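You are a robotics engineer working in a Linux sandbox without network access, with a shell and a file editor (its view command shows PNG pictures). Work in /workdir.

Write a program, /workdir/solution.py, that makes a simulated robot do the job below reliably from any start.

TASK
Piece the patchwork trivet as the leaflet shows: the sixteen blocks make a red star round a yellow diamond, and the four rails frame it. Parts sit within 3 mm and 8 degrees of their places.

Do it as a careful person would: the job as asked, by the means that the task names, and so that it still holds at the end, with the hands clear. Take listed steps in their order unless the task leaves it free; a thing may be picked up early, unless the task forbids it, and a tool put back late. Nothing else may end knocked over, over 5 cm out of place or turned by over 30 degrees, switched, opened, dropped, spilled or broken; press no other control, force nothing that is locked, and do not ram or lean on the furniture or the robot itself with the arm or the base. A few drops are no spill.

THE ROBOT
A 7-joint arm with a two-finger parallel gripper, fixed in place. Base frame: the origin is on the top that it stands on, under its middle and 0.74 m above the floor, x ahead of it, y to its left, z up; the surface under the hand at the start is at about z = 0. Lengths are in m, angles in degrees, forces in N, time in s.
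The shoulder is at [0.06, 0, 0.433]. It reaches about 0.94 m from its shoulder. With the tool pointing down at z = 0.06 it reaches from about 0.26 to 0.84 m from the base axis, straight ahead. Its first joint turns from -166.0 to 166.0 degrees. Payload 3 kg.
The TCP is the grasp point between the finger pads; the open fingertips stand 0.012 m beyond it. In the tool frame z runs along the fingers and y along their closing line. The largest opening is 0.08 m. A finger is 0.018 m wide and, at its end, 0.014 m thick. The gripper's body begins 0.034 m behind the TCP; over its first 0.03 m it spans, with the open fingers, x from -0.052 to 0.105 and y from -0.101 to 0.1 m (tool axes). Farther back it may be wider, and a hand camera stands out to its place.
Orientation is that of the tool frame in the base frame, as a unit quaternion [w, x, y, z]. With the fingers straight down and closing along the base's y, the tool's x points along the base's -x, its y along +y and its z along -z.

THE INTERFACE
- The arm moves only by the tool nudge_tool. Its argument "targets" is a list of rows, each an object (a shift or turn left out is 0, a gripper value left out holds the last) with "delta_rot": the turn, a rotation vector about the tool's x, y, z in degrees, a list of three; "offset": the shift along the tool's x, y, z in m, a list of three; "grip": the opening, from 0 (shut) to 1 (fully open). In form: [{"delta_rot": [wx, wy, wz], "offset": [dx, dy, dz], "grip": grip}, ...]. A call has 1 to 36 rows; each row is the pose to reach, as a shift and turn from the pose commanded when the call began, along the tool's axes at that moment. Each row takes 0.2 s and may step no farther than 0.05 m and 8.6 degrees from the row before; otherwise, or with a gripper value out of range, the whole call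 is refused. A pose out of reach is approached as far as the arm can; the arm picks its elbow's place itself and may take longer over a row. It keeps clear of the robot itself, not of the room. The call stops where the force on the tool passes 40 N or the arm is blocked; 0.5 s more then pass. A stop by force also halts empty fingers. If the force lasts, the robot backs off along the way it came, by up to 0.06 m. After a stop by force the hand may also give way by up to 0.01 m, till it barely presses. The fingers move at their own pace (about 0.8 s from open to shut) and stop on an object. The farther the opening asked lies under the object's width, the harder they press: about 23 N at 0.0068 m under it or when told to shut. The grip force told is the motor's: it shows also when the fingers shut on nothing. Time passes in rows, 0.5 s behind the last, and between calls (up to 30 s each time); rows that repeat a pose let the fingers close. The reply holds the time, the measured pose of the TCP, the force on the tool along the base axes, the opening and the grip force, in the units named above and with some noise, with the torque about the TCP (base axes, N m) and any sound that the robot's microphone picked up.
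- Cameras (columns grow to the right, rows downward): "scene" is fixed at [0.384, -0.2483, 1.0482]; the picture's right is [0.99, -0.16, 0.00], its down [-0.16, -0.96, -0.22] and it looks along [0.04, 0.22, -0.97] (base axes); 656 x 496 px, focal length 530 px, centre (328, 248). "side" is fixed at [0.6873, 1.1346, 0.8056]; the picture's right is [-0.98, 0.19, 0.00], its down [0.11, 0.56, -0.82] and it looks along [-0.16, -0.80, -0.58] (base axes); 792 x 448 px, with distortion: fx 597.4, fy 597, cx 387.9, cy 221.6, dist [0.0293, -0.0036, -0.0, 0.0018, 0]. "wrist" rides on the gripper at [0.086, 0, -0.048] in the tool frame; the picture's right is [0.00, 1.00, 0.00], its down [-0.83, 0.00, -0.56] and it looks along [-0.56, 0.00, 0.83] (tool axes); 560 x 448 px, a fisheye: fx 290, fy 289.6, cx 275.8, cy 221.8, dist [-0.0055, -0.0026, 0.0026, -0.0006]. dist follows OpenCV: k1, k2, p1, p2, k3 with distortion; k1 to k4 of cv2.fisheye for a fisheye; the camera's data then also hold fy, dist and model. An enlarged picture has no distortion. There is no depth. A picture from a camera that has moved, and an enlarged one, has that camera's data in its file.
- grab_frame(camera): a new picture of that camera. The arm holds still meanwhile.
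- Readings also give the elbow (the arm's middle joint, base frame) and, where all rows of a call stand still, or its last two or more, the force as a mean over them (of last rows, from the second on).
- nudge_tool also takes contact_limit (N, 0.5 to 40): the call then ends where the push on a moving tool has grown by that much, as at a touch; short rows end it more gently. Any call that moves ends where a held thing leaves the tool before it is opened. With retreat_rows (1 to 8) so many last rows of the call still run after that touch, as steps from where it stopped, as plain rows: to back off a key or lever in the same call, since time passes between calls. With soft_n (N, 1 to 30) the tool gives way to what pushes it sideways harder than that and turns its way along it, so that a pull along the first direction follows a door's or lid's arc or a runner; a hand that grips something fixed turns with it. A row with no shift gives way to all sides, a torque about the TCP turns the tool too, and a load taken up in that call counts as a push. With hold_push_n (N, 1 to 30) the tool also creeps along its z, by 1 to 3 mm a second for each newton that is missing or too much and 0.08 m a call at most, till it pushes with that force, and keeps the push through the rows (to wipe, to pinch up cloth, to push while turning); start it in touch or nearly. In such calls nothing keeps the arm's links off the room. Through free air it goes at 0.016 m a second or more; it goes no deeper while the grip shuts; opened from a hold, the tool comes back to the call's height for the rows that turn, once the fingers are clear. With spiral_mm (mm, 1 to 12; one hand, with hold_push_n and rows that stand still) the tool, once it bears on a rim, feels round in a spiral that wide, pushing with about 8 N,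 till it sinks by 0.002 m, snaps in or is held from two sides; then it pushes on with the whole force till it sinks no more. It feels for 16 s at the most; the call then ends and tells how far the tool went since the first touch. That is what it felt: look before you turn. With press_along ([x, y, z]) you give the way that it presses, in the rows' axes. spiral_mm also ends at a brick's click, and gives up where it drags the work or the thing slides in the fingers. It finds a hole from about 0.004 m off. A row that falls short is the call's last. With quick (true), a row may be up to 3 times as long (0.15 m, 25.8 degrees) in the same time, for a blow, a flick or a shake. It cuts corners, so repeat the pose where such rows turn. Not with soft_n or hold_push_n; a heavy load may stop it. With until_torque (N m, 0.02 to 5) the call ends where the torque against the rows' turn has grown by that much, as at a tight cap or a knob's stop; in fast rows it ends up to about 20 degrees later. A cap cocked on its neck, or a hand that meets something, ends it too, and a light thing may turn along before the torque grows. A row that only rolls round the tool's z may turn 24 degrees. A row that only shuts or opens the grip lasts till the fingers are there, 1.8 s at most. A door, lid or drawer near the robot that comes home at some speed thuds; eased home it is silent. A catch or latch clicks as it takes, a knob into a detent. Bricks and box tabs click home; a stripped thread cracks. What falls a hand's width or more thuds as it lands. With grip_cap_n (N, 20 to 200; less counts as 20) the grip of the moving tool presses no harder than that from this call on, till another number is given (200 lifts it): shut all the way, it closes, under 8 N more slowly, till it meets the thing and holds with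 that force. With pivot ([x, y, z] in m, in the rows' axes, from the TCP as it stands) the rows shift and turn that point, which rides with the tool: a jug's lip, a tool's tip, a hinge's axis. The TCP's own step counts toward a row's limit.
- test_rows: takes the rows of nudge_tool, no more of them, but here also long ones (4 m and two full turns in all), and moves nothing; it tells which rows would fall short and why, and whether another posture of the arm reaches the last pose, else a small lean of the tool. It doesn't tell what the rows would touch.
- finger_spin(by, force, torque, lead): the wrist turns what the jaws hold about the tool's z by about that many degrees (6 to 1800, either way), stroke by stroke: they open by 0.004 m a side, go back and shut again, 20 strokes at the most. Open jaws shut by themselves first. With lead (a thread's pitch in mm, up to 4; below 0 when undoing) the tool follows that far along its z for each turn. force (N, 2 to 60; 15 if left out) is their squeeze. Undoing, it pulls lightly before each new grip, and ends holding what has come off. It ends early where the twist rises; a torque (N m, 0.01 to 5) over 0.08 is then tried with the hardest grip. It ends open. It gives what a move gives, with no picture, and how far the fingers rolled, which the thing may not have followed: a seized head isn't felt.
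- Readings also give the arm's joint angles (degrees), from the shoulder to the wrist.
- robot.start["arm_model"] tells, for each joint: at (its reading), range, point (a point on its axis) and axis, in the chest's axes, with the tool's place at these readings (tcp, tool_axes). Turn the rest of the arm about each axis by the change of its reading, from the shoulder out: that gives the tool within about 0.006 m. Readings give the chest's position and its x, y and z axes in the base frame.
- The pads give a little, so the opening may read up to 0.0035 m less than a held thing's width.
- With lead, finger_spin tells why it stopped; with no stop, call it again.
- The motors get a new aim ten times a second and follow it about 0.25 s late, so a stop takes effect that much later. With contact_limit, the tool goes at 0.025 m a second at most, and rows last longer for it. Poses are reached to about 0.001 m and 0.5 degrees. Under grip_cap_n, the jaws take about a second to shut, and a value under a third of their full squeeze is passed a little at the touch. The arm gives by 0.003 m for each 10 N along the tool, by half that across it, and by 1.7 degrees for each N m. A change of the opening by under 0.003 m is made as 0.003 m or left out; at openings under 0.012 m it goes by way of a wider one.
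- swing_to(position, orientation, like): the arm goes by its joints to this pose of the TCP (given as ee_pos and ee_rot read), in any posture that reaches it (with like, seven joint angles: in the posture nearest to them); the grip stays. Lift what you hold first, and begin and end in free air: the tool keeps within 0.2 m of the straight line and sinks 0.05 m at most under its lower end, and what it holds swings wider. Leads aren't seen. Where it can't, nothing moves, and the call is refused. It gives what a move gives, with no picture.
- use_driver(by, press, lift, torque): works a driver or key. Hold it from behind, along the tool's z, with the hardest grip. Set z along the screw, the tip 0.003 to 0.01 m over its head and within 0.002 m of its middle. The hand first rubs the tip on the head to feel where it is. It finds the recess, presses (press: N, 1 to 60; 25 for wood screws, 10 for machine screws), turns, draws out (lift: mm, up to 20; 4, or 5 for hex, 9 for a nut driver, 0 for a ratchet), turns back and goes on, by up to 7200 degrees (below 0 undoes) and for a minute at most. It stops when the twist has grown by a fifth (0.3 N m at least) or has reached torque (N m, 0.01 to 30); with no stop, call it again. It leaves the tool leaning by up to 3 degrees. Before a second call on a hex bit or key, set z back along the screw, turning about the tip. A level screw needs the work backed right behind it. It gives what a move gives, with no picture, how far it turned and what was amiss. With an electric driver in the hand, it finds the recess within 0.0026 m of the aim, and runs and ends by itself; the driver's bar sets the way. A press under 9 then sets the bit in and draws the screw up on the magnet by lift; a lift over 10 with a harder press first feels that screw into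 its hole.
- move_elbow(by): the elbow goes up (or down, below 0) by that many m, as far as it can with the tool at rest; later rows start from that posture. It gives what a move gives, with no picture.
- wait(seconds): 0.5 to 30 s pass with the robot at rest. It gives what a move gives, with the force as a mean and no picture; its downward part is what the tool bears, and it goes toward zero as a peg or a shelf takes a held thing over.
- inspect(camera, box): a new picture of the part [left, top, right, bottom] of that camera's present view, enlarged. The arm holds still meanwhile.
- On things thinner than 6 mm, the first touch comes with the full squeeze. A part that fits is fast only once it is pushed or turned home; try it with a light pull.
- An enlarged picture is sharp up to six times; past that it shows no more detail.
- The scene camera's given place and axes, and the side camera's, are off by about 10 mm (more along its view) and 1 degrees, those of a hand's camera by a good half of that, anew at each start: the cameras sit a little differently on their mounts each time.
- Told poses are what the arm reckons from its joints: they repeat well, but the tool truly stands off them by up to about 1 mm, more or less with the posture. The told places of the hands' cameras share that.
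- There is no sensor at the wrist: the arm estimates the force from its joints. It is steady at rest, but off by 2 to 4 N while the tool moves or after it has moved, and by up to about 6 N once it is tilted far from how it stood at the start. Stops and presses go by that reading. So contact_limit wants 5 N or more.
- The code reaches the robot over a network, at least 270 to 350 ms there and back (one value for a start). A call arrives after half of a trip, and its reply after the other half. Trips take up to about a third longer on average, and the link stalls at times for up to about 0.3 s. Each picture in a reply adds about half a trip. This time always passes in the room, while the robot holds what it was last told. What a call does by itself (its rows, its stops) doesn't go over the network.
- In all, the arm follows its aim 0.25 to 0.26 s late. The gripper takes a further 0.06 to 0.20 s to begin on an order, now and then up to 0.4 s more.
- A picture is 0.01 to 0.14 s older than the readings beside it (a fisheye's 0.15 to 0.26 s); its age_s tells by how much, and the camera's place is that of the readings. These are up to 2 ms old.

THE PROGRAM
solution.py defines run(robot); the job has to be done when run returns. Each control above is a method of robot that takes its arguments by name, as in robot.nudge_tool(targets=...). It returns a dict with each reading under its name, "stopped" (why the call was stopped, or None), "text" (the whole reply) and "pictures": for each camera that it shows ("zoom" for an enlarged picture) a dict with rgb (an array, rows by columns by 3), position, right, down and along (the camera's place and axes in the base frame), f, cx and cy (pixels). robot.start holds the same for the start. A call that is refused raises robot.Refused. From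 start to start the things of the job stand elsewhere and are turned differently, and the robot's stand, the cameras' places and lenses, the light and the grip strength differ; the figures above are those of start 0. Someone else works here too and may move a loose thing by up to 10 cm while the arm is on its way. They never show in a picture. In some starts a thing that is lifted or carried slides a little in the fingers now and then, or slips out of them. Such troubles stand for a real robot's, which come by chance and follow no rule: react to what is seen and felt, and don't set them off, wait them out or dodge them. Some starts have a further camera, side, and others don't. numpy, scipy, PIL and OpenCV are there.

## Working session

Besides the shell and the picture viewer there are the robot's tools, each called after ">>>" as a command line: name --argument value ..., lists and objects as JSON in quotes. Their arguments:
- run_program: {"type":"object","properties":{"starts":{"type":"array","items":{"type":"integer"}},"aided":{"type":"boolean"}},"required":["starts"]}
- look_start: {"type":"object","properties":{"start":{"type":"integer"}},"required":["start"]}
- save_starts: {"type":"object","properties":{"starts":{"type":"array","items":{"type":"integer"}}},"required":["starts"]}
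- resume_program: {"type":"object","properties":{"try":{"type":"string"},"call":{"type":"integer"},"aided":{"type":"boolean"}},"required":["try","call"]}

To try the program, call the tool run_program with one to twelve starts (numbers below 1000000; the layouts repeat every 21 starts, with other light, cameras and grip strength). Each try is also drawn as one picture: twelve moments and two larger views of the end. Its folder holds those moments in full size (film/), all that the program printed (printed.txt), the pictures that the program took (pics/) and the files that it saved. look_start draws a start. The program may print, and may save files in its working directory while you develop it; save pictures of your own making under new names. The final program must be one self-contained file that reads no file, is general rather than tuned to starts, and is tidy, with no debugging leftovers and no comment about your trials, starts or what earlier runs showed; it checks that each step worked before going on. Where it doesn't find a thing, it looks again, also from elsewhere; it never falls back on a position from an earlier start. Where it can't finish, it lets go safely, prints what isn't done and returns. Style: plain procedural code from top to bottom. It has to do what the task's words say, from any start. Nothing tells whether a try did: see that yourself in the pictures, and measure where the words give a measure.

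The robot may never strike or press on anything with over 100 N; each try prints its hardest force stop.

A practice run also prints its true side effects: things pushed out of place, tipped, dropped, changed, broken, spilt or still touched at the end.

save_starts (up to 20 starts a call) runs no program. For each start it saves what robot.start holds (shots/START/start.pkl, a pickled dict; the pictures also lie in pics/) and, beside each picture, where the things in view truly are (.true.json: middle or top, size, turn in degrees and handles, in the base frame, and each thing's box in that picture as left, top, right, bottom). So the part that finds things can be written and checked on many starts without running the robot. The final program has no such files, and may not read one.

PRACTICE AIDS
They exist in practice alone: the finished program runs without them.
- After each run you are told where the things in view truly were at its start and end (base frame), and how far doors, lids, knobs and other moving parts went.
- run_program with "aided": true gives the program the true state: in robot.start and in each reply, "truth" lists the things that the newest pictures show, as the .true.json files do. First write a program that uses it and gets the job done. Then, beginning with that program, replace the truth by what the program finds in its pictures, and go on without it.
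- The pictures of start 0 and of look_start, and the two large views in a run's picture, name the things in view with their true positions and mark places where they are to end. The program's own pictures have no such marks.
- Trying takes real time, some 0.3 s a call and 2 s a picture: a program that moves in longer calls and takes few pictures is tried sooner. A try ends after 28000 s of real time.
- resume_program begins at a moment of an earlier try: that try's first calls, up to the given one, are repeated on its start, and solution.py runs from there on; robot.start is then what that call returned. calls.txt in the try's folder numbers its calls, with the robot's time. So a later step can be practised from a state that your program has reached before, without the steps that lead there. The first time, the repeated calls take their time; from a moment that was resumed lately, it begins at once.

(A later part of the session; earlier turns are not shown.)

```bash
cd /workdir && cat src/e_parts.py src/g_survey.py
```

```text
# ---------------------------------------------------------------- blocks and rails in pictures

def block_model(view, kind):
    colour = colours_of(view)
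    a = PAINT_HALF if kind in ("red", "blue") else (PAINT_HALF + BLOCK_HALF) / 2
    sides = np.concatenate([turned(segment((-a, a, 0), (a, a, 0), (0, -1, 0), 14, 0.15), side) for side in range(0, 360, 90)])
    if kind in ("red", "blue"):
        sides = np.concatenate([sides, segment((-a, a, 0), (a, -a, 0), (0.707, 0.707, 0), 14, 0.15)])
    socket = [(circle(0, SOCKET_RADIUS), lightness(view["rgb"]), 0.04)] if kind == "blank" else []
    return lambda T: [(sides, colour, 2.5)] + socket


def colour_at(view, T, points, percentile=50):
    uv = project(view, carry(T, points))[None]
    seen = sample(usable_pixels(view), uv, cv2.INTER_NEAREST)[0] > 0
    return np.percentile(sample(view["rgb"], uv)[0][seen], percentile, axis=0) if seen.sum() > len(points) / 3 else None


def name_block(view, T):
    """The kind of the block whose top is at T, and T turned to its coloured corner; (None, T) if it is no block."""
    patch = np.array([(x, y, 0) for y in (0.01, 0.014, 0.018) for x in np.linspace(0.005 - y, y - 0.005, 5)])
    quarters = [colour_at(view, T @ spin(90 * k), patch) for k in range(4)]
    if any(q is None for q in quarters):
        return None, T
    quarters = np.array(quarters, float)
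    red, warm = ratio(quarters, 0, 1), ratio(quarters, 1, 2)
    for k in range(4):
        own, other = [k, k - 1], [k - 2, k - 3]
        if red[own].min() > red[other].max() + 0.08 and red[other].max() < 0.09 and warm[own].max() < 0.15 \
                and quarters[other, 1].min() > 1.2 * quarters[own, 1].max():
            return "red", T @ spin(90 * k)
        if warm[own].max() < -0.05 and red[own].max() < 0 and warm[other].min() > warm[own].max() + 0.2 and red[other].min() > -0.03:
            return "blue", T @ spin(90 * k)
    around, middle = colour_at(view, T, circle(0, 0.034)[:, 0]), colour_at(view, T, circle(0, 0.003)[:, 0], 15)
    if around is None or middle is None or np.ptp(red) > 0.05 or np.ptp(warm) > 0.08 or quarters[:, 1].min() < 0.65 * quarters[:, 1].max():
        return None, T
    if middle[1] < 0.7 * quarters[:, 1].min():
        return "blank" if -0.01 < red.mean() < 0.14 and 0.04 < warm.mean() < 0.3 else None, T
    if -0.04 < red.mean() < 0.09 and -0.05 < warm.mean() < 0.2 and quarters[:, 1].mean() > 0.9 * around[1]:
        return "cream", T
    return None, T


def block_shapes(view, plane, half):
    """Rough poses of bright squares and of red or blue half squares of a block's size."""
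    step = 0.001
    rgb, valid = plan_view(view, plane, half, step)
    rgb = cv2.GaussianBlur(rgb, (0, 0), 0.8)
    area = (2 * PAINT_HALF / step) ** 2
    layers = ((ratio(rgb, 0, 1), np.arange(0.12, 0.55, 0.06), 3), (ratio(rgb, 2, 0), np.arange(0.04, 0.45, 0.07), 3),
              (rgb.min(2), np.geomspace(55, 245, 14), 4))
    found = []
    for layer, levels, corners in layers:
        for level in levels:
            mask = cv2.morphologyEx(((layer > level) & valid).astype(np.uint8), cv2.MORPH_OPEN, np.ones((3, 3), np.uint8))
            for outline in cv2.findContours(mask, cv2.RETR_LIST, cv2.CHAIN_APPROX_SIMPLE)[0]:
                size = cv2.contourArea(outline)
                if not 0.55 < size / area * (2 if corners == 3 else 1) < 1.5:
                    continue
                if corners == 4:
                    centre, sides, turn = cv2.minAreaRect(outline)
                    fill = size / (sides[0] * sides[1]) if min(sides) > 0.72 * max(sides) else 0
                else:
                    hull, tips = cv2.minEnclosingTriangle(outline.astype(np.float32))
                    tips = tips.reshape(3, 2)
                    lengths = np.linalg.norm(np.roll(tips, 1, 0) - np.roll(tips, 2, 0), axis=1)
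                    a, b = np.delete(tips, lengths.argmax(), 0)
                    centre, turn = (a + b) / 2, np.degrees(np.arctan2(*(a - b)[::-1])) + 45
                    fill = size / hull if 1.15 < lengths.max() / lengths.min() < 1.8 else 0
                if fill > 0.8:
                    found.append((fill, pose(plan_point(plane, rgb, step, centre), (0, 0, turn + yaw_of(plane)))))
    shapes = []
    for _, T in sorted(found, key=lambda item: -item[0]):
        if all(apart(T, other) > 0.012 for other in shapes):
            shapes.append(T)
    return shapes


def rail_model(view):
    rgb, colour = cv2.GaussianBlur(view["rgb"], (0, 0), 0.6), colours_of(view)
    hue = np.dstack([ratio(rgb, 0, 2), ratio(rgb, 0, 1)])
    length, width = RAIL_HALF
    end = segment((length, -width, 0), (length, width, 0), (-1, 0, 0), 6, 0.23)
    side = segment((-length, width - 0.00015, 0), (length, width - 0.00015, 0), (0, -1, 0), 40, 0.03)
    foot = segment((-length, width, -RAIL_THICK), (length, width, -RAIL_THICK), (0, -1, 0), 40, 0.03)

    def model(T):
        eye = carry(inverse(T), camera_of(view)[:3, 3])
        groups = [(np.concatenate([turned(end, turn), circle(x, HOLE_RADIUS)]), colour, 2.0) for turn, x in ((0, HOLE_X), (180, -HOLE_X))]
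        for turn in (0, 180):
            flank_shows = turned(eye, -turn)[1] > width + 0.004
            groups.append((turned(foot, turn), hue, 0.01) if flank_shows else (turned(side, turn), colour, 2.0))
        return groups
    return model


def holed_shapes(view, plane, half):
    """Rough poses of rails (brown bars with two dark holes the right way apart) and of blanks (squares round one)."""
    step = 0.001
    rgb, valid = plan_view(view, plane, half, step)
    light = cv2.GaussianBlur(lightness(rgb), (0, 0), 1.3)
    depth = cv2.morphologyEx(light, cv2.MORPH_BLACKHAT, np.ones((13, 13), np.uint8))
    for kernel in (np.ones((1, 17), np.uint8), np.ones((17, 1), np.uint8), np.eye(13, dtype=np.uint8), np.eye(13, dtype=np.uint8)[::-1]):
        depth = np.minimum(depth, cv2.morphologyEx(light, cv2.MORPH_BLACKHAT, kernel))
    depth, brown = cv2.GaussianBlur(depth, (0, 0), 1.5), cv2.blur(ratio(rgb, 0, 1), (3, 3))
    spots = (depth > 0.16) & (depth == cv2.dilate(depth, np.ones((15, 15)))) & valid & (cv2.blur(brown, (17, 17)) > 0.01)
    spots, shapes = np.argwhere(spots)[:, ::-1].astype(float), []
    smooth = cv2.GaussianBlur(rgb.astype(np.float32), (0, 0), 1.5)
    edges = np.minimum(np.linalg.norm(np.dstack(np.gradient(smooth, axis=(0, 1))), axis=2), 12)
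    square = box_points((-BLOCK_HALF, -BLOCK_HALF, 0), (BLOCK_HALF, BLOCK_HALF, 0.001), 0.002) / step
    square = square[np.abs(square[:, :2]).max(1) > BLOCK_HALF / step - 0.1]
    squares = np.array([turned(square, turn)[:, :2] for turn in range(0, 90, 3)])
    for i, a in enumerate(spots):
        if np.ptp(sample(light, a + circle(0, 0.013 / step)[None, :, 0, :2])) < 0.3:
            turn = 3 * sample(edges, a + squares).mean(1).argmax()
            shapes.append(("blank", pose(plan_point(plane, rgb, step, a), (0, 0, turn + yaw_of(plane)))))
        for b in spots[:i][abs(np.linalg.norm(spots[:i] - a, axis=1) * step / (2 * HOLE_X) - 1) < 0.13]:
            line = (a + (b - a) * np.r_[-0.12:-0.06:3j, 0.08:0.92:30j, 1.06:1.12:3j][:, None])[None]
            if sample(brown, line).min() > 0.03 and np.ptp(sample(light, line)) < 0.8:
                turn = np.degrees(np.arctan2(*(b - a)[::-1]))
                shapes.append(("rail", pose(plan_point(plane, rgb, step, (a + b) / 2), (0, 0, turn + yaw_of(plane)))))
    return shapes


def hole_contrast(view, T, x):
    """How much a rail's hole differs from the wood round it, nearly all the way round."""
    uv = project(view, carry(T, [circle(x, radius)[:, 0] for radius in (0.0028, 0.0062)]))
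    inner, outer = np.log(sample(view["rgb"], uv) + np.float32(20))
    return np.percentile(np.linalg.norm(inner - outer, axis=1) * sample(usable_pixels(view), uv, cv2.INTER_NEAREST).all(0), 35)


def fit_part(view, kind, T, reaches, spread):
    """The part's pose near T, and how well it fits. A rail's sides fit anywhere along them, so a hole must show too."""
    T, share = fit_edges(view, T, rail_model(view) if kind == "rail" else block_model(view, kind), reaches, spread)
    if kind == "rail" and max(hole_contrast(view, T, x) for x in (-HOLE_X, HOLE_X)) < 0.15:
        return T, 0.0
    return T, share


def along_sight(T, eye, rise):
    """T slid along the line of sight until its top has risen by so much."""
    ray = eye - T[:3, 3]
    return pose(ray * rise / (ray @ T[:3, 2])) @ T


def measure_part(view, kind, T):
    """The part of this kind near T as the picture shows it, or None if it is not there."""
    eye = camera_of(view)[:3, 3]
    distance = np.linalg.norm(eye - T[:3, 3])
    reaches, spread = (0.005, 0.003, 0.0015), (0.01, 0.01, 0.01 if distance < 0.3 else 0.002)
    flat, flat_share = fit_part(view, kind, levelled(T, T[2, 3]), reaches, (*spread, 0.01, 0.01, 10))
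    T, share = fit_part(view, kind, T, reaches, (*spread, 10, 10, 10))
    if flat_share > share - (0.15 if kind == "rail" else 0.05):
        T, share = flat, max(share, flat_share)
    if share < 0.6 or not -0.008 < T[2, 3] - S["level"] < 0.05 or not in_sight(eye, T[:3, 3]):
        return None
    if kind != "rail":
        name, T = name_block(view, T)
        if name != kind:
            return None
    if distance > 0.2 and not over_board(kind, T):
        T = along_sight(T, eye, np.clip(T[2, 3], BLOCK_THICK, BLOCK_THICK + MAT_THICK) - T[2, 3])
    return {"kind": kind, "at": T, "doubt": distance / share, "eye": eye}


def over_board(kind, T):
    local = carry(inverse(S["board"]), part_points(kind, T))
    return np.abs(local[:, :2]).max(1).min() < BOARD_HALF - 0.006


def find_parts(view, near, half):
    """The blocks and rails that a picture shows within half of near, seated ones apart."""
    plane = pose((near[0], near[1], S["level"] + 0.01))
    guesses = [name_block(view, T) for T in block_shapes(view, plane, half)]
    guesses += holed_shapes(view, plane, half + 0.08)
    parts = []
    for kind, T in guesses:
        part = kind and measure_part(view, kind, T)
        if part and not is_seated(part) and all(apart(part["at"], other["at"]) > 0.012 for other in parts):
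            parts.append(part)
    return parts


def is_seated(part):
    """Whether a sighting is of a seated part, seen at a wrong distance at most."""
    at = inverse(S["board"]) @ along_sight(part["at"], part["eye"], S["level"] + BLOCK_THICK - part["at"][2, 3])
    return any(seat["filled"] and seat["kind"] == part["kind"] and apart(at, seat["at"]) < 0.006
               and abs(wrap(yaw_of(at) - yaw_of(seat["at"]), 90)) < 6 for seat in S["seats"])


def agreed_parts(sightings):
    """The parts that several views agree on, each where their lines of sight meet."""
    parts = []
    for best in sorted(sightings, key=lambda part: part["doubt"]):
        same = [part for part in sightings if part["kind"] == best["kind"] and apart(part["at"], best["at"]) < 0.016]
        if len(same) < 2 or any(apart(best["at"], part["at"]) < 0.02 for part in parts):
            continue
        weight = np.diag([0, 0, 0.03])
        total = weight @ (0, 0, S["level"] + 0.009)
        for part in same:
            ray = part["at"][:3, 3] - part["eye"]
            across = np.eye(3) - np.outer(ray, ray) / (ray @ ray)
            weight, total = weight + across, total + across @ part["eye"]
        at = pose(np.linalg.solve(weight, total), (0, 0, yaw_of(best["at"])))
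        parts.append({"kind": best["kind"], "at": at, "doubt": 0.22})
    return parts


def remember(sightings):
    """Add the sightings to the list of loose parts, or bring its entries up to date."""
    for seen in sightings:
        known = [part for part in S["parts"] if apart(part["at"], seen["at"]) < 0.018]
        if not known:
            S["parts"].append(seen)
        elif seen["doubt"] < 1.1 * known[0]["doubt"] or seen["kind"] != known[0]["kind"] or apart(known[0]["at"], seen["at"]) > 0.008:
            known[0].update(seen)


def forget(part):
    S["parts"] = [other for other in S["parts"] if other is not part]


# ---------------------------------------------------------------- getting to know the table

SWEEP_RADIUS, SWEEP_HEIGHT = 0.47, 0.36


def sweep_to(angle):
    """Go to a high pose at this azimuth, the camera looking almost straight down."""
    hand = hand_pose(polar(SWEEP_RADIUS, angle, SWEEP_HEIGHT), angle + 270, 25)
    if not go_to_best([hand], 0):
        raise RuntimeError("cannot get above the table")


def find_board_roughly():
    """Find the board in the scene camera's picture or else from above; the arm ends high up."""
    move(raised(S["hand"], max(0.0, SWEEP_HEIGHT - S["hand"][2, 3])), step=0.04)
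    view = make_view(S["robot"].grab_frame(camera="scene")["pictures"]["scene"], 0)
    view["usable"] = np.ones(view["rgb"].shape[:2], np.uint8)
    board, score = spot_board(view, (0.4, 0.05), 0.4, range(0, 90, 6))
    for angle in (10, 50, -30, 90, -70):
        if score > 0.65:
            return board
        sweep_to(angle)
        board, score = spot_board(look(), S["hand"][:2, 3], 0.3, range(0, 90, 6))
    raise RuntimeError("the board is nowhere to be seen")


def sweep(middle):
    """Overlapping views from above, along an arc across the board's azimuth."""
    angles = middle + np.arange(-70, 61, 10)
    views = []
    for angle in angles if azimuth(S["hand"][:3, 3]) < middle else angles[::-1]:
        sweep_to(angle)
        views.append(look())
    return views


def best_board(views, near):
    """The board's pose from the one of the views that is closest to it."""
    view = min(views, key=lambda v: np.linalg.norm(v["told"][:2, 3] - near[:2, 3]))
    board, _ = spot_board(view, near[:2, 3], 0.1, range(0, 90, 3))
    return levelled(fit_board(view, board, (0.008, 0.004, 0.003), (0.01, 0.01, 0.01, 1, 1, 4))[0], S["level"])


def tip_height(hand):
    """Height of the fingertips' lowest edge."""
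    return carry(hand, [(-0.009, 0, TIP), (0.009, 0, TIP)])[:, 2].min()


def touch_down(lowest, force=7):
    """Feel straight down, the fingertips going no lower than given. The height at which they touch, or None."""
    touched = feel(raised(S["hand"], lowest - tip_height(S["hand"])), force)
    return tip_height(S["hand"]) if touched else None


def calibrate():
    """Measure how the camera sits on the hand, from views of the board and a touch on it."""
    centre, views, boards = S["board"][:3, 3].copy(), [], []
    for turn, aside, distance in ((270, 0.06, 0.2), (350, 0, 0.24), (270, -0.07, 0.28), (180, 0.07, 0.24), (100, 0, 0.24), (180, -0.06, 0.18)):
        choices = [(change, farther) for change in (0, -15, 15, -30) for farther in (0, 0.05, 0.1, 0.18)]
        hands = [viewing_pose(centre, azimuth(centre) + turn + change, 0, distance + farther) @ pose((0, aside, 0)) for change, farther in choices]
        if go_to_best(hands, np.array([abs(change) / 20 + farther * 10 for change, farther in choices])):
            view = look(centre, 0.14)
            board, _ = spot_board(view, centre, 0.03, yaw_of(S["board"]) + np.arange(-4, 5, 2))
            board, share = fit_board(view, board, (0.006, 0.003, 0.002, 0.0015), (0.01, 0.01, 0.01, 2, 2, 3))
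            if share > 0.55:
                views.append(view)
                boards.append(board)
    if len(views) < 3:
        raise RuntimeError("too few clear views of the board")
    mount, S["board"], _ = solve_mount(views, boards)
    centre = S["board"][:3, 3]
    set_grip(0)
    if go_to_best([hand_pose(centre + (0, 0, 0.05), yaw_of(S["board"]) + turn) for turn in range(0, 360, 90)], 0):
        feel(raised(S["hand"], -0.028), step=0.005)
        height = touch_down(S["level"] - 0.008)
        move(raised(S["hand"], 0.06))
        if height is not None and abs(height - S["level"]) < 0.005:
            S["level"] = height
            mount, S["board"], _ = solve_mount(views, boards)
    S.update(mount=mount, calibrated=True)


def begin(robot):
    start = robot.start
    lens = make_view(start["pictures"]["wrist"], start["grip_width"])
    S.clear()
    S.update(robot=robot, lens=lens, shift=lens["hand"][:3, 3] - start["ee_pos"], mount=np.eye(4), calibrated=False,
             level=BOARD_THICK, seats=seats(), parts=[], held=None, shunned=[])
    load_arm(start)
    note(start)


def face_leaflet():
    """Turn the board's frame so that its top is the side on which the leaflet stands."""
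    frames = [S["board"] @ spin(turn) for turn in range(0, 360, 90)]
    beyond = [(x, 0.27, 0.12) for x in (-0.06, 0, 0.06)]
    S["board"] = S["home"] = min(frames, key=lambda T: tall_distance(carry(T, beyond)).mean())


def list_parts(views):
    S["parts"] = agreed_parts([part for view in views for part in find_parts(view, view["told"][:3, 3], 0.5)])


def survey():
    """Map the table, calibrate the camera and list the loose parts."""
    board = find_board_roughly()
    views = sweep(azimuth(board[:3, 3]))
    S["board"] = best_board(views, board)
    build_map(views)
    calibrate()
    for view in views:
        view.pop("usable", None)
    build_map(views)
    face_leaflet()
    list_parts(views)


# ---------------------------------------------------------------- looking again

def view_from_above(point, distance, half, unlike=None):
    """A picture of what lies round the point, from the handiest side (another than the yaw unlike), or None."""
    choices = [(yaw, lean, farther) for yaw in range(0, 360, 30) for lean in (0, 20) for farther in (0, 0.08)]
    hands = np.array([viewing_pose(point, yaw, lean, distance + farther) for yaw, lean, farther in choices])
    costs = np.array([(20 - lean) / 60 + farther * 10 for _, lean, farther in choices])
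    costs += [0 if in_sight(carry(hand, CAMERA_AT), point) else 5 for hand in hands]
    if unlike is not None:
        costs += 3 * (abs(wrap(yaw_of(hands) - unlike)) < 60)
    return look(point, half) if go_to_best(hands, costs) else None


def held_boxes(view):
    return [box_of(S["held"]["kind"], view["hand"] @ S["held"]["at"])] if S["held"] else []


def board_is_there(view):
    """Check the board's pose against a picture, and take up small changes."""
    board, share = fit_board(view, S["board"], (0.003, 0.0015), (0.0006, 0.0006, 0.0002, 0.05, 0.05, 0.25), held_boxes(view))
    if share < 0.55 or apart(board, S["board"]) > 0.002:
        return False
    S["board"] = levelled(board, S["level"])
    return True


def find_board_again():
    """Look for the board from above until two pictures in a row agree on it."""
    yaw, sure = None, False
    for attempt in range(6):
        view = view_from_above(S["board"][:3, 3], 0.22 if sure else 0.28, 0.16 if sure else 0.26, yaw)
        if view is None:
            break
        yaw = yaw_of(view["hand"])
        if sure and board_is_there(view):
            return
        board, score = spot_board(view, S["board"][:3, 3], 0.13, yaw_of(S["board"]) + np.arange(-36, 37, 3))
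        board, share = fit_board(view, board, (0.007, 0.004, 0.002, 0.0015), (0.006, 0.006, 0.0003, 0.1, 0.1, 3), held_boxes(view))
        sure = score > 0.4 and share > 0.55
        if sure:
            S["board"] = levelled(board, S["level"])
    raise RuntimeError("the board is lost")


def count_loose(*kinds):
    return sum(part["kind"] in kinds for part in S["parts"])


def search_near(point, *kinds):
    """Look round a point, from up to three sides, until a part of these kinds or an upside-down block turns up."""
    point, yaw = np.array([point[0], point[1], S["level"]]), None
    before = count_loose(*kinds, "blank")
    for distance in (0.26, 0.22, 0.28):
        view = view_from_above(point, distance, 0.24 if "rail" in kinds else 0.17, yaw)
        if view is not None:
            yaw = yaw_of(view["hand"])
            remember(find_parts(view, point, 0.2))
        if count_loose(*kinds, "blank") > before:
            return


def search_everywhere(kind):
    """Sweep the table anew, then look more closely at the board and round the robot's stand."""
    find_board_again()
    centre = S["board"][:3, 3]
    list_parts(sweep(azimuth(centre)))
    for point in [centre] + [polar(0.24, azimuth(centre) + angle, 0) for angle in (-55, -20, -85, 30)]:
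        if not count_loose(kind, "blank"):
            search_near(point, kind)
```

```bash
cd /workdir && cat src/f_arm.py
```

```text
# ---------------------------------------------------------------- the arm's kinematics

def load_arm(start):
    model, chest = start["arm_model"], np.array(start["chest position"])
    points, axes = np.array(model["point"]) + chest, np.array(model["axis"])
    axes /= np.linalg.norm(axes, axis=1, keepdims=True)
    twists = np.zeros((7, 4, 4))
    for twist, point, axis in zip(twists, points, axes):
        twist[:3, :3], twist[:3, 3] = np.cross(np.eye(3), axis), np.cross(point, axis)
    tool = pose(model["tcp"] + chest)
    tool[:3, :3] = Rotation.from_matrix(np.transpose(model["tool_axes"])).as_matrix()
    wrist, forearm, across = points[4], -axes[4], axes[5]
    balls = [(4, wrist + forearm * a + across * b, r) for a, b, r in (
        (0, 0, 0.056), (0, 0.075, 0.058), (0.08, 0.09, 0.046), (0.16, 0.07, 0.05), (0.24, 0.01, 0.06), (0.33, 0, 0.062))]
    balls += [(6, carry(tool, at), r) for *at, r in (
        (0, 0, -0.14, 0.047), (0, 0, -0.2, 0.047), (0, 0, -0.255, 0.047), (0.03, -0.06, -0.135, 0.034))]
    S["arm"] = {"points": points, "axes": axes, "twists": twists, "tool": tool, "balls": balls,
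                "at": np.array(model["at"]), "limits": np.transpose(model["range"])}


def chain(joints):
    """For joint angles (N, 7): how each link has moved from the model's posture, and the hand's pose."""
    arm, T, links = S["arm"], np.eye(4), []
    for twist, angle in zip(arm["twists"], np.radians(joints - arm["at"]).T[..., None, None]):
        T = T @ (np.eye(4) + np.sin(angle) * twist + (1 - np.cos(angle)) * (twist @ twist))
        links.append(T)
    return links, T @ arm["tool"]


def solve_arm(hands, joints, elbow_up=False):
    """Joint angles near the given ones that reach the poses and keep off the limits, and which of them do."""
    arm = S["arm"]
    low, high = arm["limits"] + [[8], [-8]]
    upright = np.array([0, 0, 2e-5, 0, 0, 0, 0])
    for step in range(30):
        links, reached = chain(joints)
        turn = Rotation.from_matrix(hands[:, :3, :3] @ reached[:, :3, :3].transpose(0, 2, 1)).as_rotvec()
        error = np.hstack([hands[:, :3, 3] - reached[:, :3, 3], 0.3 * turn])
        axes = np.stack([T[:, :3, :3] @ axis for T, axis in zip(links, arm["axes"])], 1)
        points = np.stack([T[:, :3, :3] @ point + T[:, :3, 3] for T, point in zip(links, arm["points"])], 1)
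        slopes = np.concatenate([np.cross(axes, reached[:, None, :3, 3] - points), 0.3 * axes], 2)
        excess = np.radians(np.clip(joints, low, high) - joints)
        pull = upright * (elbow_up and step < 22)
        weight = 0.02 * (excess != 0) + pull + (2e-3 if step < 8 else 1e-4)
        wish = slopes @ error[..., None] + (0.02 * excess - pull * np.radians(joints))[..., None]
        change = np.linalg.solve(slopes @ slopes.transpose(0, 2, 1) + weight[..., None] * np.eye(7), wish)[..., 0]
        joints = joints + np.degrees(change) / np.maximum(1, np.abs(change).max(1, keepdims=True) / 0.4)
    return joints, (np.abs(error).max(1) < 0.001) & (np.abs(excess).max(1) < 0.06)


def first_guesses(hands):
    """Postures to solve from: the plain one, with the last joint wound either way, and the wrist flipped either way."""
    angle, guesses = azimuth(hands[:, :3, 3]), []
    for aside, flip, wound in ((0, 0, 20), (0, 0, -110), (20, 145, -45), (-20, -145, -45)):
        last = wrap(angle + aside + 180 - yaw_of(hands) - flip - wound / 2 + 22) + wound / 2 - 22
        guesses.append(np.column_stack(np.broadcast_arrays(angle + aside, 30, 0, 135, flip, 20, last)))
    return np.array(guesses, float)


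# ---------------------------------------------------------------- room round the hand

BODY_POINTS = np.vstack([box_points(low, high, 0.019) for low, high in HAND_BOXES])
FINGER_POINTS = np.vstack([box_points((-0.009, 0, -0.009), (0.009, 0.0145, TIP), 0.009),
                           box_points((-0.0105, 0.01, -0.034), (0.0105, 0.027, -0.017), 0.018)])


def part_points(kind, T):
    return carry(T, box_points(*box_of(kind, T)[1:], 0.015))


def stand_distance(points):
    column = np.hypot(radius_of(points), np.maximum(points[..., 2] - SHOULDER[2], 0)) - COLUMN_RADIUS
    pedestal = np.maximum(np.linalg.norm(points[..., :2], axis=-1) - PEDESTAL_RADIUS, points[..., 2] - PLATE[0][2])
    return np.minimum.reduce([box_distance(points, np.eye(4), *np.array(PLATE)), column, pedestal])


def board_boxes(board):
    boxes = [(board, np.array([-BOARD_HALF, -BOARD_HALF, -BOARD_THICK]), np.array([BOARD_HALF, BOARD_HALF, 0]))]
    for (x, y), (radius, height, _) in free_pegs():
        r = radius + 0.001
        boxes.append((board @ pose((x, y, 0)), np.array([-r, -r, 0]), np.array([r, r, height])))
    return boxes + seated_boxes(board)


def loose_boxes(but=None):
    boxes = (box_of(part["kind"], part["at"]) for part in S["parts"] if part is not but)
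    return [(T, low - 0.0015, high + 0.0015) for T, low, high in boxes]


def low_distance(points, boxes):
    """Distance from each point to the nearest of the boxes, where it is under 0.03."""
    flat = points.reshape(-1, 3)
    distance = np.full(len(flat), 0.03)
    index = np.flatnonzero(flat[:, 2] < 0.085)
    x, y = flat[index, 0], flat[index, 1]
    for T, low, high in boxes:
        reach = np.linalg.norm(low) + 0.03
        near = index[(abs(x - T[0, 3]) < reach) & (abs(y - T[1, 3]) < reach)]
        if len(near):
            distance[near] = np.minimum(distance[near], box_distance(flat[near], T, low, high))
    return distance.reshape(points.shape[:-1])


def hand_room(hands, opening, load=None, touching=False, target=None, board=None):
    """Spare room round the hand's body with its load, and round the fingers, for each pose.

    load holds points of the carried part in the hand's frame; when touching, it may rest on low things.
    target is the loose part that the fingers go for.
    """
    boxes = board_boxes(S["board"] if board is None else board) if "board" in S else []
    others = boxes + loose_boxes(target)
    wary = 0.0 if S["calibrated"] else 0.015
    points = carry_all(hands, BODY_POINTS)
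    body = np.minimum.reduce([low_distance(points, boxes + loose_boxes()) - 0.004, floor_distance(points) - 0.004,
                              tall_distance(points) - 0.007 - wary, stand_distance(points) - 0.004]).min(1)
    if load is not None:
        points = carry_all(hands, load)
        body = np.minimum(body, np.minimum(tall_distance(points) + 0.006 * touching, stand_distance(points) - 0.003).min(1))
        if not touching:
            body = np.minimum(body, np.minimum(low_distance(points, others), floor_distance(points)).min(1) - 0.004)
    finger = FINGER_POINTS + np.reshape(opening, (-1, 1, 1)) * (0, 0.5, 0)
    points = carry_all(hands, np.concatenate([finger, finger * (1, -1, 1)], 1))
    fingers = np.minimum.reduce([low_distance(points, others), points[..., 2],
                                 tall_distance(points) + 0.003 - wary, stand_distance(points) - 0.004]).min(1)
    return body, fingers


def arm_room(joints):
    links, _ = chain(joints)
    room = np.inf
    for link, centre, radius in S["arm"]["balls"]:
        points = links[link][:, :3, :3] @ centre + links[link][:, :3, 3]
        room = np.minimum(room, np.minimum(tall_distance(points) - 0.012, stand_distance(points)) - radius)
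    return room


def rate_ways(ways, opening, load=None, target=None, board=None):
    """How awkward each way is (inf if it cannot be done), and the joint angles at its start.

    A way is a few hand poses joined by straight moves, from free air down to the work.
    Poses that have failed before are shunned.
    """
    ways = np.asarray(ways)
    count = len(ways)
    opening = np.broadcast_to(opening, count)
    load = None if load is None else np.broadcast_to(load, (count, *load.shape[-2:]))
    body, fingers, alive = np.full(count, np.inf), np.full(count, np.inf), np.arange(count)
    cost, start = np.full(count, np.inf), np.zeros((count, 7))
    for k in reversed(range(ways.shape[1])):
        room = hand_room(ways[alive, k], opening[alive], None if load is None else load[alive], k > 0, target, board)
        body[alive], fingers[alive] = np.minimum(body[alive], room[0]), np.minimum(fingers[alive], room[1])
        alive = alive[(body[alive] > 0) & (fingers[alive] > 0)]
        if not len(alive):
            return cost, start
    guesses = first_guesses(ways[alive, -1])
    tiled = np.tile(ways[alive], (len(guesses), 1, 1, 1))
    joints, good = solve_arm(tiled[:, -1], guesses.reshape(-1, 7), elbow_up=True)
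    room = arm_room(joints)
    for k in reversed(range(ways.shape[1] - 1)):
        before = joints
        joints, reached = solve_arm(tiled[:, k], joints)
        good &= reached & (np.abs(joints - before).max(1) < 30)
        room = np.minimum(room, arm_room(joints))
    margin = np.abs(joints[:, None] - S["arm"]["limits"]).min((1, 2))
    posture = np.abs(joints[:, 2]) / 25 + np.abs(joints[:, 4]) / 100 + np.clip(1 - margin / 20, 0, 1) + np.clip(1 - room / 0.02, 0, 1)
    posture = np.where(good & (room > 0), posture, np.inf).reshape(len(guesses), -1)
    start[alive] = joints.reshape(len(guesses), -1, 7)[posture.argmin(0), np.arange(len(alive))]
    cost[alive] = posture.min(0) + np.clip(1 - body[alive] / 0.015, 0, 1) + np.clip(1 - fingers[alive] / 0.005, 0, 1)
    for shunned in S["shunned"]:
        gap = np.abs(ways - shunned)[..., :3, :]
        cost += 2.5 * ((gap[..., 3].max(-1) < 0.012) & (gap[..., :3].max((-2, -1)) < 0.15)).any(1)
    return cost, start


# ---------------------------------------------------------------- moving

def note(reply):
    """Keep a reply's readings, in the frame that the hand camera's places are told in. Returns why it stopped."""
    w, x, y, z = reply["ee_rot"]
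    hand = pose(reply["ee_pos"] + S["shift"])
    hand[:3, :3] = Rotation.from_quat([x, y, z, w]).as_matrix()
    S.update(hand=hand, joints=np.array(reply["joint angles"]), opening=reply["grip_width"])
    return reply["stopped"]


def rows_through(goals, step):
    rows, last = [], np.eye(4)
    for goal in inverse(S["hand"]) @ goals:
        leg = inverse(last) @ goal
        count = int(max(np.linalg.norm(leg[:3, 3]) / step, np.linalg.norm(rotation_of(leg)) / 6)) + 1
        for share in np.arange(1, count + 1) / count:
            T = last @ pose(leg[:3, 3] * share, rotation_of(leg) * share)
            rows.append({"offset": T[:3, 3].tolist(), "delta_rot": rotation_of(T).tolist()})
        last = goal
    return rows


def move(*goals, step=0.02, **options):
    """Straight moves through the goals. Returns why the arm stopped short, if it did."""
    rows = rows_through(goals, step)
    stopped = note(S["robot"].nudge_tool(targets=rows[:36], **options))
    return move(goals[-1], step=step, **options) if len(rows) > 36 and not stopped else stopped


def feel(goal, force=7, step=0.0022):
    """A slow straight move that ends at a touch."""
    return move(goal, step=step, contact_limit=force)


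def set_grip(opening):
    return note(S["robot"].nudge_tool(targets=[{"grip": float(np.clip(opening / FULL_OPEN, 0, 1))}]))


def held_points():
    return part_points(S["held"]["kind"], S["held"]["at"]) if S["held"] else None


def room_along(postures):
    """Least spare room while the joints go straight from each posture to the next."""
    steps = [np.linspace(a, b, int((np.abs(b - a) * (1, 1, 1, 1, 0.5, 0.5, 0.25)).max()) + 2) for a, b in zip(postures, postures[1:])]
    joints = np.vstack(steps)
    body, fingers = hand_room(chain(joints)[1], S["opening"], held_points())
    return min(body.min(), fingers.min() - 0.004, arm_room(joints).min())


def route(start, end, rise, middle, timing):
    """Postures from start to end on which the hand keeps its height.

    It may rise on the way, keep to a middle radius, and turn early or late (timing under or over 1).
    """
    a, b = chain(np.array([start, end]))[1][:, :3, 3]
    radii = radius_of(np.array([a, b]))
    legs = int(max(np.ptp(radii) / 0.15, abs(end[0] - start[0]) / 50, np.abs(end - start)[2:6].max() / 60)) + 1
    shares = np.linspace(0, 1, max(legs, 3 if middle or timing != 1 else 1) + 1)
    shares = shares if rise else shares[1:-1]
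    if not len(shares):
        return [start, end]
    joints = start + (end - start) * shares[:, None]
    joints[:, 6] = start[6] + (end[6] - start[6]) * shares ** timing
    hands = chain(joints)[1]
    for hand, share in zip(hands, shares):
        radius = middle if middle and 0 < share < 1 else radii[0] + share * (radii[1] - radii[0])
        hand[:3, 3] = polar(radius, azimuth(hand[:3, 3]), a[2] + share * (b[2] - a[2]) + rise)
    return [start, *solve_arm(hands, joints)[0], end]


def swing(hand, posture):
    x, y, z, w = Rotation.from_matrix(hand[:3, :3]).as_quat().tolist()
    stopped = note(S["robot"].swing_to(position=(hand[:3, 3] - S["shift"]).tolist(), orientation=[w, x, y, z], like=posture.tolist()))
    if stopped:
        raise RuntimeError(stopped)


def back_off():
    """Leave a cramped place by a short straight move, outwards or upwards. Returns whether there was room for one."""
    outward = np.array(polar(1, azimuth(S["hand"][:3, 3]), 0)) - (SHOULDER[0], 0, 0)
    steps = [(0.06, 0.015), (0.04, 0.04), (0, 0.05), (-0.04, 0.04)]
    for out, up in steps if radius_of(S["hand"][:3, 3]) < 0.4 else steps[::-1]:
        hands = np.array([pose((outward * out + (0, 0, up)) * share) @ S["hand"] for share in (0, 0.25, 0.5, 0.75, 1)])
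        room = np.minimum(*hand_room(hands, S["opening"], held_points()))
        if room[1:].min() > min(room[0], 0.002) - 0.001:
            return not move(hands[-1], step=0.012, contact_limit=15)
    return False


def travel(goal, joints):
    """Go through free air to the goal in the given posture, as low as there is room for and the arm allows."""
    rises = (0, 0.025, 0.06, 0.12, 0.2, 0.3)
    for attempt, lowest in enumerate((0, 1, 0, 2, 3)):
        if attempt in (2, 4):
            back_off()
        start = S["joints"]
        wanted = min(room_along([start, start]) - 0.002, room_along([joints, joints]) - 0.002, 0.006)
        routes = (route(start, joints, rise, middle, timing) for rise in rises[lowest:]
                  for middle in (None, 0.42, 0.32)[lowest % 2:] for timing in (1, 4, 0.25))
        postures = next((r for r in routes if room_along(r) > wanted), None)
        if postures is None:
            continue
        try:
            for posture, hand in zip(postures[1:], [*chain(np.array(postures))[1][1:-1], goal]):
                swing(hand, posture)
            return
        except S["robot"].Refused:
            continue
    S["shunned"].append(goal)
    raise RuntimeError("no free route")


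def look(point=None, half=None):
    """A picture from the hand camera: all of it, or enlarged to what lies within half of the point."""
    if point is None:
        picture = S["robot"].grab_frame(camera="wrist")["pictures"]["wrist"]
    else:
        lens = dict(S["lens"], told=S["hand"] @ camera_on_hand())
        rows, columns = lens["rgb"].shape[:2]
        centre = np.clip(project(lens, np.array(point)), 20, (columns - 20, rows - 20))
        span = max(47, lens["focal"][0] * np.arctan2(half, np.linalg.norm(camera_of(lens)[:3, 3] - point)))
        box = np.clip([centre - span, centre + span], 0, (columns, rows)).astype(int).ravel().tolist()
        picture = S["robot"].inspect(camera="wrist", box=box)["pictures"]["zoom"]
    view = make_view(picture, S["opening"])
    S["shift"] = S["shift"] + 0.15 * (view["hand"][:3, 3] - S["hand"][:3, 3])
    S["hand"] = view["hand"]
    return view


def viewing_pose(point, yaw, lean, distance):
    """The hand pose whose camera looks straight at the point."""
    hand = hand_pose((0, 0, 0), yaw, lean)
    return pose(point - carry(hand @ camera_on_hand(), (0, 0, distance))) @ hand


def go_to_best(hands, costs):
    """Travel to the handiest of the poses that the arm can get to. Returns whether it did."""
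    awkward, joints = rate_ways(np.array(hands)[:, None], S["opening"], held_points())
    total = awkward + costs + np.abs(joints - S["joints"]).max(1) / 200
    for index in np.argsort(total)[:4]:
        if np.isfinite(total[index]):
            try:
                travel(hands[index], joints[index])
                return True
            except RuntimeError:
                continue
    return False
```

```bash
cd /workdir && cat src/h_job.py
```

```text
# ---------------------------------------------------------------- picking

def grasp(turn, along, lean, depth):
    """A hand pose in a part's frame: the fingertips' lowest edge is depth under its top and along from its middle."""
    hand = hand_pose((0, 0, 0), 0, lean)
    edge = carry(hand, (-0.009 * np.clip(lean / 30, -1, 1), 0, TIP))
    return spin(turn) @ pose((along - edge[0], 0, -depth - tip_height(hand))) @ hand


def fine_grasps(kind):
    """Shallow grasps, from which a part can be let down beside its neighbours: poses and costs, by turn and variant."""
    if kind == "rail":
        turns, shifts, depth = (0, 180), (0, 0.02, 0.04, 0.06), 0.007
    else:
        turns, shifts, depth = (0, 90, 180, 270), (0, -0.009, 0.009), 0.0055
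    variants = [(along, lean) for along in shifts for lean in (0, -12, 12, 25, 40)]
    hands = [[grasp(turn, along, lean, depth + abs(lean) * 4e-5) for along, lean in variants] for turn in turns]
    return np.array(hands), np.array([[abs(along) / max(shifts) + abs(lean) / 8 for along, lean in variants]] * len(turns))


def coarse_grasps(kind):
    """Grasps at any lean, and for blocks at any turn, to bring a part out of an awkward place."""
    turns, shifts = ((0, 180), np.arange(-0.08, 0.09, 0.02)) if kind == "rail" else (range(0, 360, 15), (0, -0.007, 0.007, -0.014, 0.014))
    choices = [(turn, along, lean, depth) for turn in turns for along in shifts for lean in (0, -12, 15, 30, 40, 50, 57)
               for depth in (0.009, 0.006) if turn % 90 == 0 or abs(along) < 0.01]
    costs = [1.5 * (turn % 45 > 0) + 1.0 * (turn % 90 > 0) + 0.6 * abs(along) / max(shifts) + abs(lean) / 60 + 0.5 * (depth < 0.008)
             for turn, along, lean, depth in choices]
    return np.array([grasp(*choice) for choice in choices]), np.array(costs)


def turning_grasps():
    """Grasps by a block's near end with the hand leaning far over, from which it can be stood on an edge."""
    return np.array([grasp(turn, -0.01, 50, 0.009) for turn in range(0, 360, 90)]), np.zeros(4)


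def grip_widths(kind, hands):
    """How wide a part is along the closing line, for hand poses in its frame."""
    return 2 * np.abs(hands[:, :2, 1]) @ half_size(kind)[:2]


def plan_pick(part, grasps, costs):
    """The best way to take the part with one of the grasps, or None."""
    kind, at = part["kind"], part["at"]
    if tilt_of(at) < 2.5:
        at = levelled(at, at[2, 3])
    grasps, costs = grasps[np.isfinite(costs)], costs[np.isfinite(costs)]
    hands, widths = at @ grasps, grip_widths(kind, grasps)
    load = carry_all(inverse(grasps), part_points(kind, np.eye(4)))
    outward = pose(np.array(polar(0.06, azimuth(at[:3, 3]), 0.038)) - (SHOULDER[0], 0, 0))
    hovers = ((0, raised(hands, 0.055)), (0.4, outward @ hands), (0.5, raised(hands, 0.025) @ pose((0, 0, -0.05))))
    best = None
    for (hover_cost, hover), (gap_cost, gap) in itertools.product(hovers, ((0, 0.012), (0.6, 0.006))):
        worth = np.flatnonzero(costs + hover_cost + gap_cost < (best["cost"] if best else np.inf))
        if not len(worth):
            continue
        ways = np.stack([hover, raised(hands, 0.022), hands], 1)[worth]
        awkward, joints = rate_ways(ways, widths[worth] + gap, load[worth], part)
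        total = awkward + costs[worth] + hover_cost + gap_cost + np.abs(joints - S["joints"]).max(1) / 300
        k = total.argmin()
        if total[k] < (best["cost"] if best else np.inf):
            best = {"cost": total[k], "way": ways[k], "joints": joints[k], "at": at, "width": widths[worth[k]], "gap": gap}
    return best


def nearly_at(hand):
    step = inverse(S["hand"]) @ hand
    return np.linalg.norm(step[:3, 3]) < 0.025 and np.linalg.norm(rotation_of(step)) < 22


def in_reach(way):
    return "would fall short" not in S["robot"].test_rows(targets=rows_through(way, 0.02))


def look_at_part(part):
    """Measure the part and its neighbours from close by. Returns whether it is where it was thought to be."""
    kind, point = part["kind"], part["at"][:3, 3]
    view = look(point, 0.13 if kind == "rail" else 0.075)
    sightings = find_parts(view, point, 0.09)
    own = [seen for seen in sightings if seen["kind"] == kind and apart(seen["at"], part["at"]) < 0.018]
    own = own[0] if own else measure_part(view, kind, part["at"])
    remember(sightings)
    if own:
        part.update(own)
    return bool(own)


def look_again_for(part):
    forget(part)
    search_near(part["at"][:3, 3], part["kind"])


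def holding():
    return S["opening"] > 0.012


def hover_over(part, grasps, costs):
    """Bring the shut fingers above the part and measure it from there. Returns the plan for taking it, or None."""
    if S["opening"] > 0.003:
        set_grip(0)
    looked = False
    for attempt in range(5):
        plan = plan_pick(part, grasps, costs)
        if plan is None:
            return None
        if looked and nearly_at(plan["way"][0]):
            if in_reach(plan["way"]):
                return plan
            S["shunned"].append(plan["way"][-1])
            continue
        S["shunned"].append(plan["way"][-1])
        if not nearly_at(plan["way"][0]):
            travel(plan["way"][0], plan["joints"])
        looked = look_at_part(part)
        if not looked:
            look_again_for(part)
            return None
        S["shunned"].pop()
    return None


def close_on(part, plan):
    """Feel for the part's top, as a picture tells its height too roughly, then grip it. Returns whether that worked."""
    hover, low, hand = plan["way"]
    in_hand = inverse(hand) @ plan["at"]
    depth = -tip_height(inverse(in_hand))
    if move(hover, low, raised(hand, depth + 0.006)) or not feel(raised(hand, depth - 0.007)):
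        return False
    part["at"] = along_sight(plan["at"], part["eye"], tip_height(inverse(plan["at"]) @ S["hand"]))
    hand = part["at"] @ inverse(in_hand)
    move(raised(hand, depth + 0.004))
    set_grip(plan["width"] + plan["gap"])
    if feel(hand, step=0.003) and S["hand"][2, 3] > hand[2, 3] + 0.0015:
        return False
    if set_grip(0) or not 2 * half_size(part["kind"])[1] - 0.004 < S["opening"] < plan["width"] + 0.003:
        set_grip(plan["width"] + plan["gap"])
        return False
    in_hand[[0, 2], 3] = (inverse(S["hand"]) @ part["at"])[[0, 2], 3]
    S["held"] = {"kind": part["kind"], "at": in_hand}
    forget(part)
    return True


def pick(part, grasps, costs):
    """Take the part with the best of the grasps. Returns whether the hand now holds it."""
    plan = hover_over(part, grasps, costs)
    if plan is None:
        return False
    hover, low, hand = plan["way"]
    taken = close_on(part, plan)
    stopped = move(raised(S["hand"], low[2, 3] - S["hand"][2, 3]), hover, step=0.012)
    if not stopped and not nearly_at(hover):
        stopped = move(hover, step=0.012)
    if stopped or taken and not holding():
        raise RuntimeError(stopped or "the part slipped out")
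    if not taken:
        S["shunned"].append(hand)
        look_again_for(part)
    return taken


def measure_grip():
    """Measure how the part sits in the fingers, as it may have slid. Returns whether it is fit to be seated so."""
    kind, in_hand = S["held"]["kind"], S["held"]["at"]
    view = look(carry(S["hand"], (0.05 if kind == "rail" else 0.01, 0, 0.008)), 0.05)
    spread = (0.004, 0.0004, 0.003, 0.3, 3, 0.6) if abs(in_hand[1, 1]) > 0.7 else (0.0004, 0.004, 0.003, 3, 0.3, 0.6)
    best = 0.6, None
    for pitch in (0, -10, 10, -22, 22, -36, 36):
        for x, z in itertools.product((0, -0.006, 0.006, -0.012, 0.012), (0, 0.003)):
            guess = pose((x, 0, z + 0.01), (0, pitch, 0)) @ pose((0, 0, -0.01)) @ in_hand
            T, share = fit_part(view, kind, view["hand"] @ guess, (0.004, 0.003, 0.002, 0.001), spread)
            if share > best[0] + 0.02:
                best = share, inverse(view["hand"]) @ T
        if best[0] > 0.68:
            break
    if best[1] is None:
        return False
    S["held"]["at"] = best[1]
    return tilt_of(best[1] @ inverse(in_hand)) < 6 and tip_height(inverse(best[1])) < -0.0012


# ---------------------------------------------------------------- setting a part aside, to take it anew

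def flat_height(points):
    """For each set of points: the height of the mapped surface under them if it is all flat and low, else nan."""
    heights = S["heights"][map_cell(points)]
    least, low, middle, high, most = np.percentile(heights, (0, 10, 50, 90, 100), axis=-1)
    return np.where((least > -0.015) & (most < 0.016) & (high - low < 0.005), middle, np.nan)


def free_places(kind):
    """Poses on the table with room all round for a part, the handiest first, and their costs."""
    hx, hy, _ = half_size(kind)
    ticks = np.arange(-0.45, 0.46, 0.025)
    spots = np.stack(np.meshgrid(ticks, ticks, [0]), -1).reshape(-1, 3) + S["board"][:3, 3]
    spots = spots[(radius_of(spots) > 0.31) & (radius_of(spots) < 0.68)]
    places = np.array([pose(spot, (0, 0, turn)) for spot in spots for turn in range(0, 360, 30)])
    around = carry_all(places, box_points((-hx - 0.024, -hy - 0.024, 0), (hx + 0.024, hy + 0.024, 0), 0.012))
    room = np.minimum(low_distance(around, board_boxes(S["board"]) + loose_boxes()), tall_distance(around) - 0.05).min(1)
    places[:, 2, 3] = flat_height(around)
    costs = 4 * abs(radius_of(places[:, :3, 3]) - 0.45)
    costs += sum(weight * np.linalg.norm(places[:, :2, 3] - T[:2, 3], axis=1) for weight, T in ((3, S["board"]), (2, S["hand"])))
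    free = np.flatnonzero(np.isfinite(places[:, 2, 3]) & (room > 0.004))
    free = free[np.argsort(costs[free])[:500]]
    return places[free], costs[free]


def lower_till_touch():
    """Lower the held part until it rests on something."""
    lowest = carry(S["hand"], held_points())[:, 2].min()
    touched = feel(raised(S["hand"], min(0.0, 0.014 - lowest)), step=0.005) or feel(raised(S["hand"], -0.035))
    if not touched or not holding():
        raise RuntimeError("the part could not be set down")


def lower_at_free_place(pitches, then=()):
    """Rest the held part on a free place, pitched by the first of the angles that leaves the hand room.

    There must also be room for the hand to lean by each of the angles in then.
    """
    places, costs = free_places(S["held"]["kind"])
    for pitch in pitches if len(places) else ():
        hands = places @ inverse(S["held"]["at"]) @ pose(turn=(0, -pitch, 0))
        points = carry_all(hands, held_points())
        hands[:, :3, 3] += places[:, :3, 3] - np.column_stack([points[..., :2].mean(1), points[..., 2].min(1)])
        ways = np.stack([raised(hands, 0.055), raised(hands, 0.02), hands] + [hands @ pose(turn=(0, lean, 0)) for lean in then], 1)
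        awkward, joints = rate_ways(ways, S["opening"], held_points())
        best = (awkward + costs + np.abs(joints - S["joints"]).max(1) / 200).argmin()
        if np.isfinite(awkward[best]):
            travel(ways[best, 0], joints[best])
            lower_till_touch()
            return
    raise RuntimeError("there is no room to set the part down")


def release():
    """Open the fingers a little. Returns where the part was."""
    at = S["hand"] @ S["held"]["at"]
    set_grip(S["opening"] + 0.012)
    S["held"] = None
    return at


def set_aside(pitches=(0, 10, -10, 20, -20, 30, -30, 40, -40, 50, -50)):
    """Put the held part down where there is room on all sides, and see how it lies."""
    kind = S["held"]["kind"]
    lower_at_free_place(pitches)
    at = release()
    move(raised(S["hand"], 0.055))
    if abs(pitches[0]) > 90:
        search_near(at[:3, 3], "red", "blue", "cream")
    else:
        top = part_points(kind, at)[:, 2].min() + half_size(kind)[2]
        S["parts"].append({"kind": kind, "at": levelled(at, top), "doubt": 1.0})


def turn_over():
    """Stand the held, upside-down block on an edge, grip it anew leaning the other way, and lay it down face up."""
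    lower_at_free_place((88, 84, 80), then=(25, 50, 70))
    at = release()
    middle = carry(at, (0, 0, -BLOCK_THICK / 2))
    stopped = move(hand_pose(middle + (0, 0, 0.014), yaw_of(S["hand"]), 35), step=0.005, contact_limit=12) or set_grip(0)
    if stopped or not holding():
        raise RuntimeError("the block did not stay on its edge")
    S["held"] = {"kind": "blank", "at": inverse(S["hand"]) @ at}
    move(raised(S["hand"], 0.045), step=0.012)
    set_aside((170, 160, 150, 140, 130))


def move_out(part):
    """Take the part in any way that works and set it down in the open, face up if possible. Returns whether there was a way."""
    if part["kind"] == "blank" and plan_pick(part, *turning_grasps()):
        if pick(part, *turning_grasps()):
            turn_over()
        return True
    grasps, costs = coarse_grasps(part["kind"])
    if not plan_pick(part, grasps, costs):
        return False
    if pick(part, grasps, costs):
        set_aside()
    return True
```

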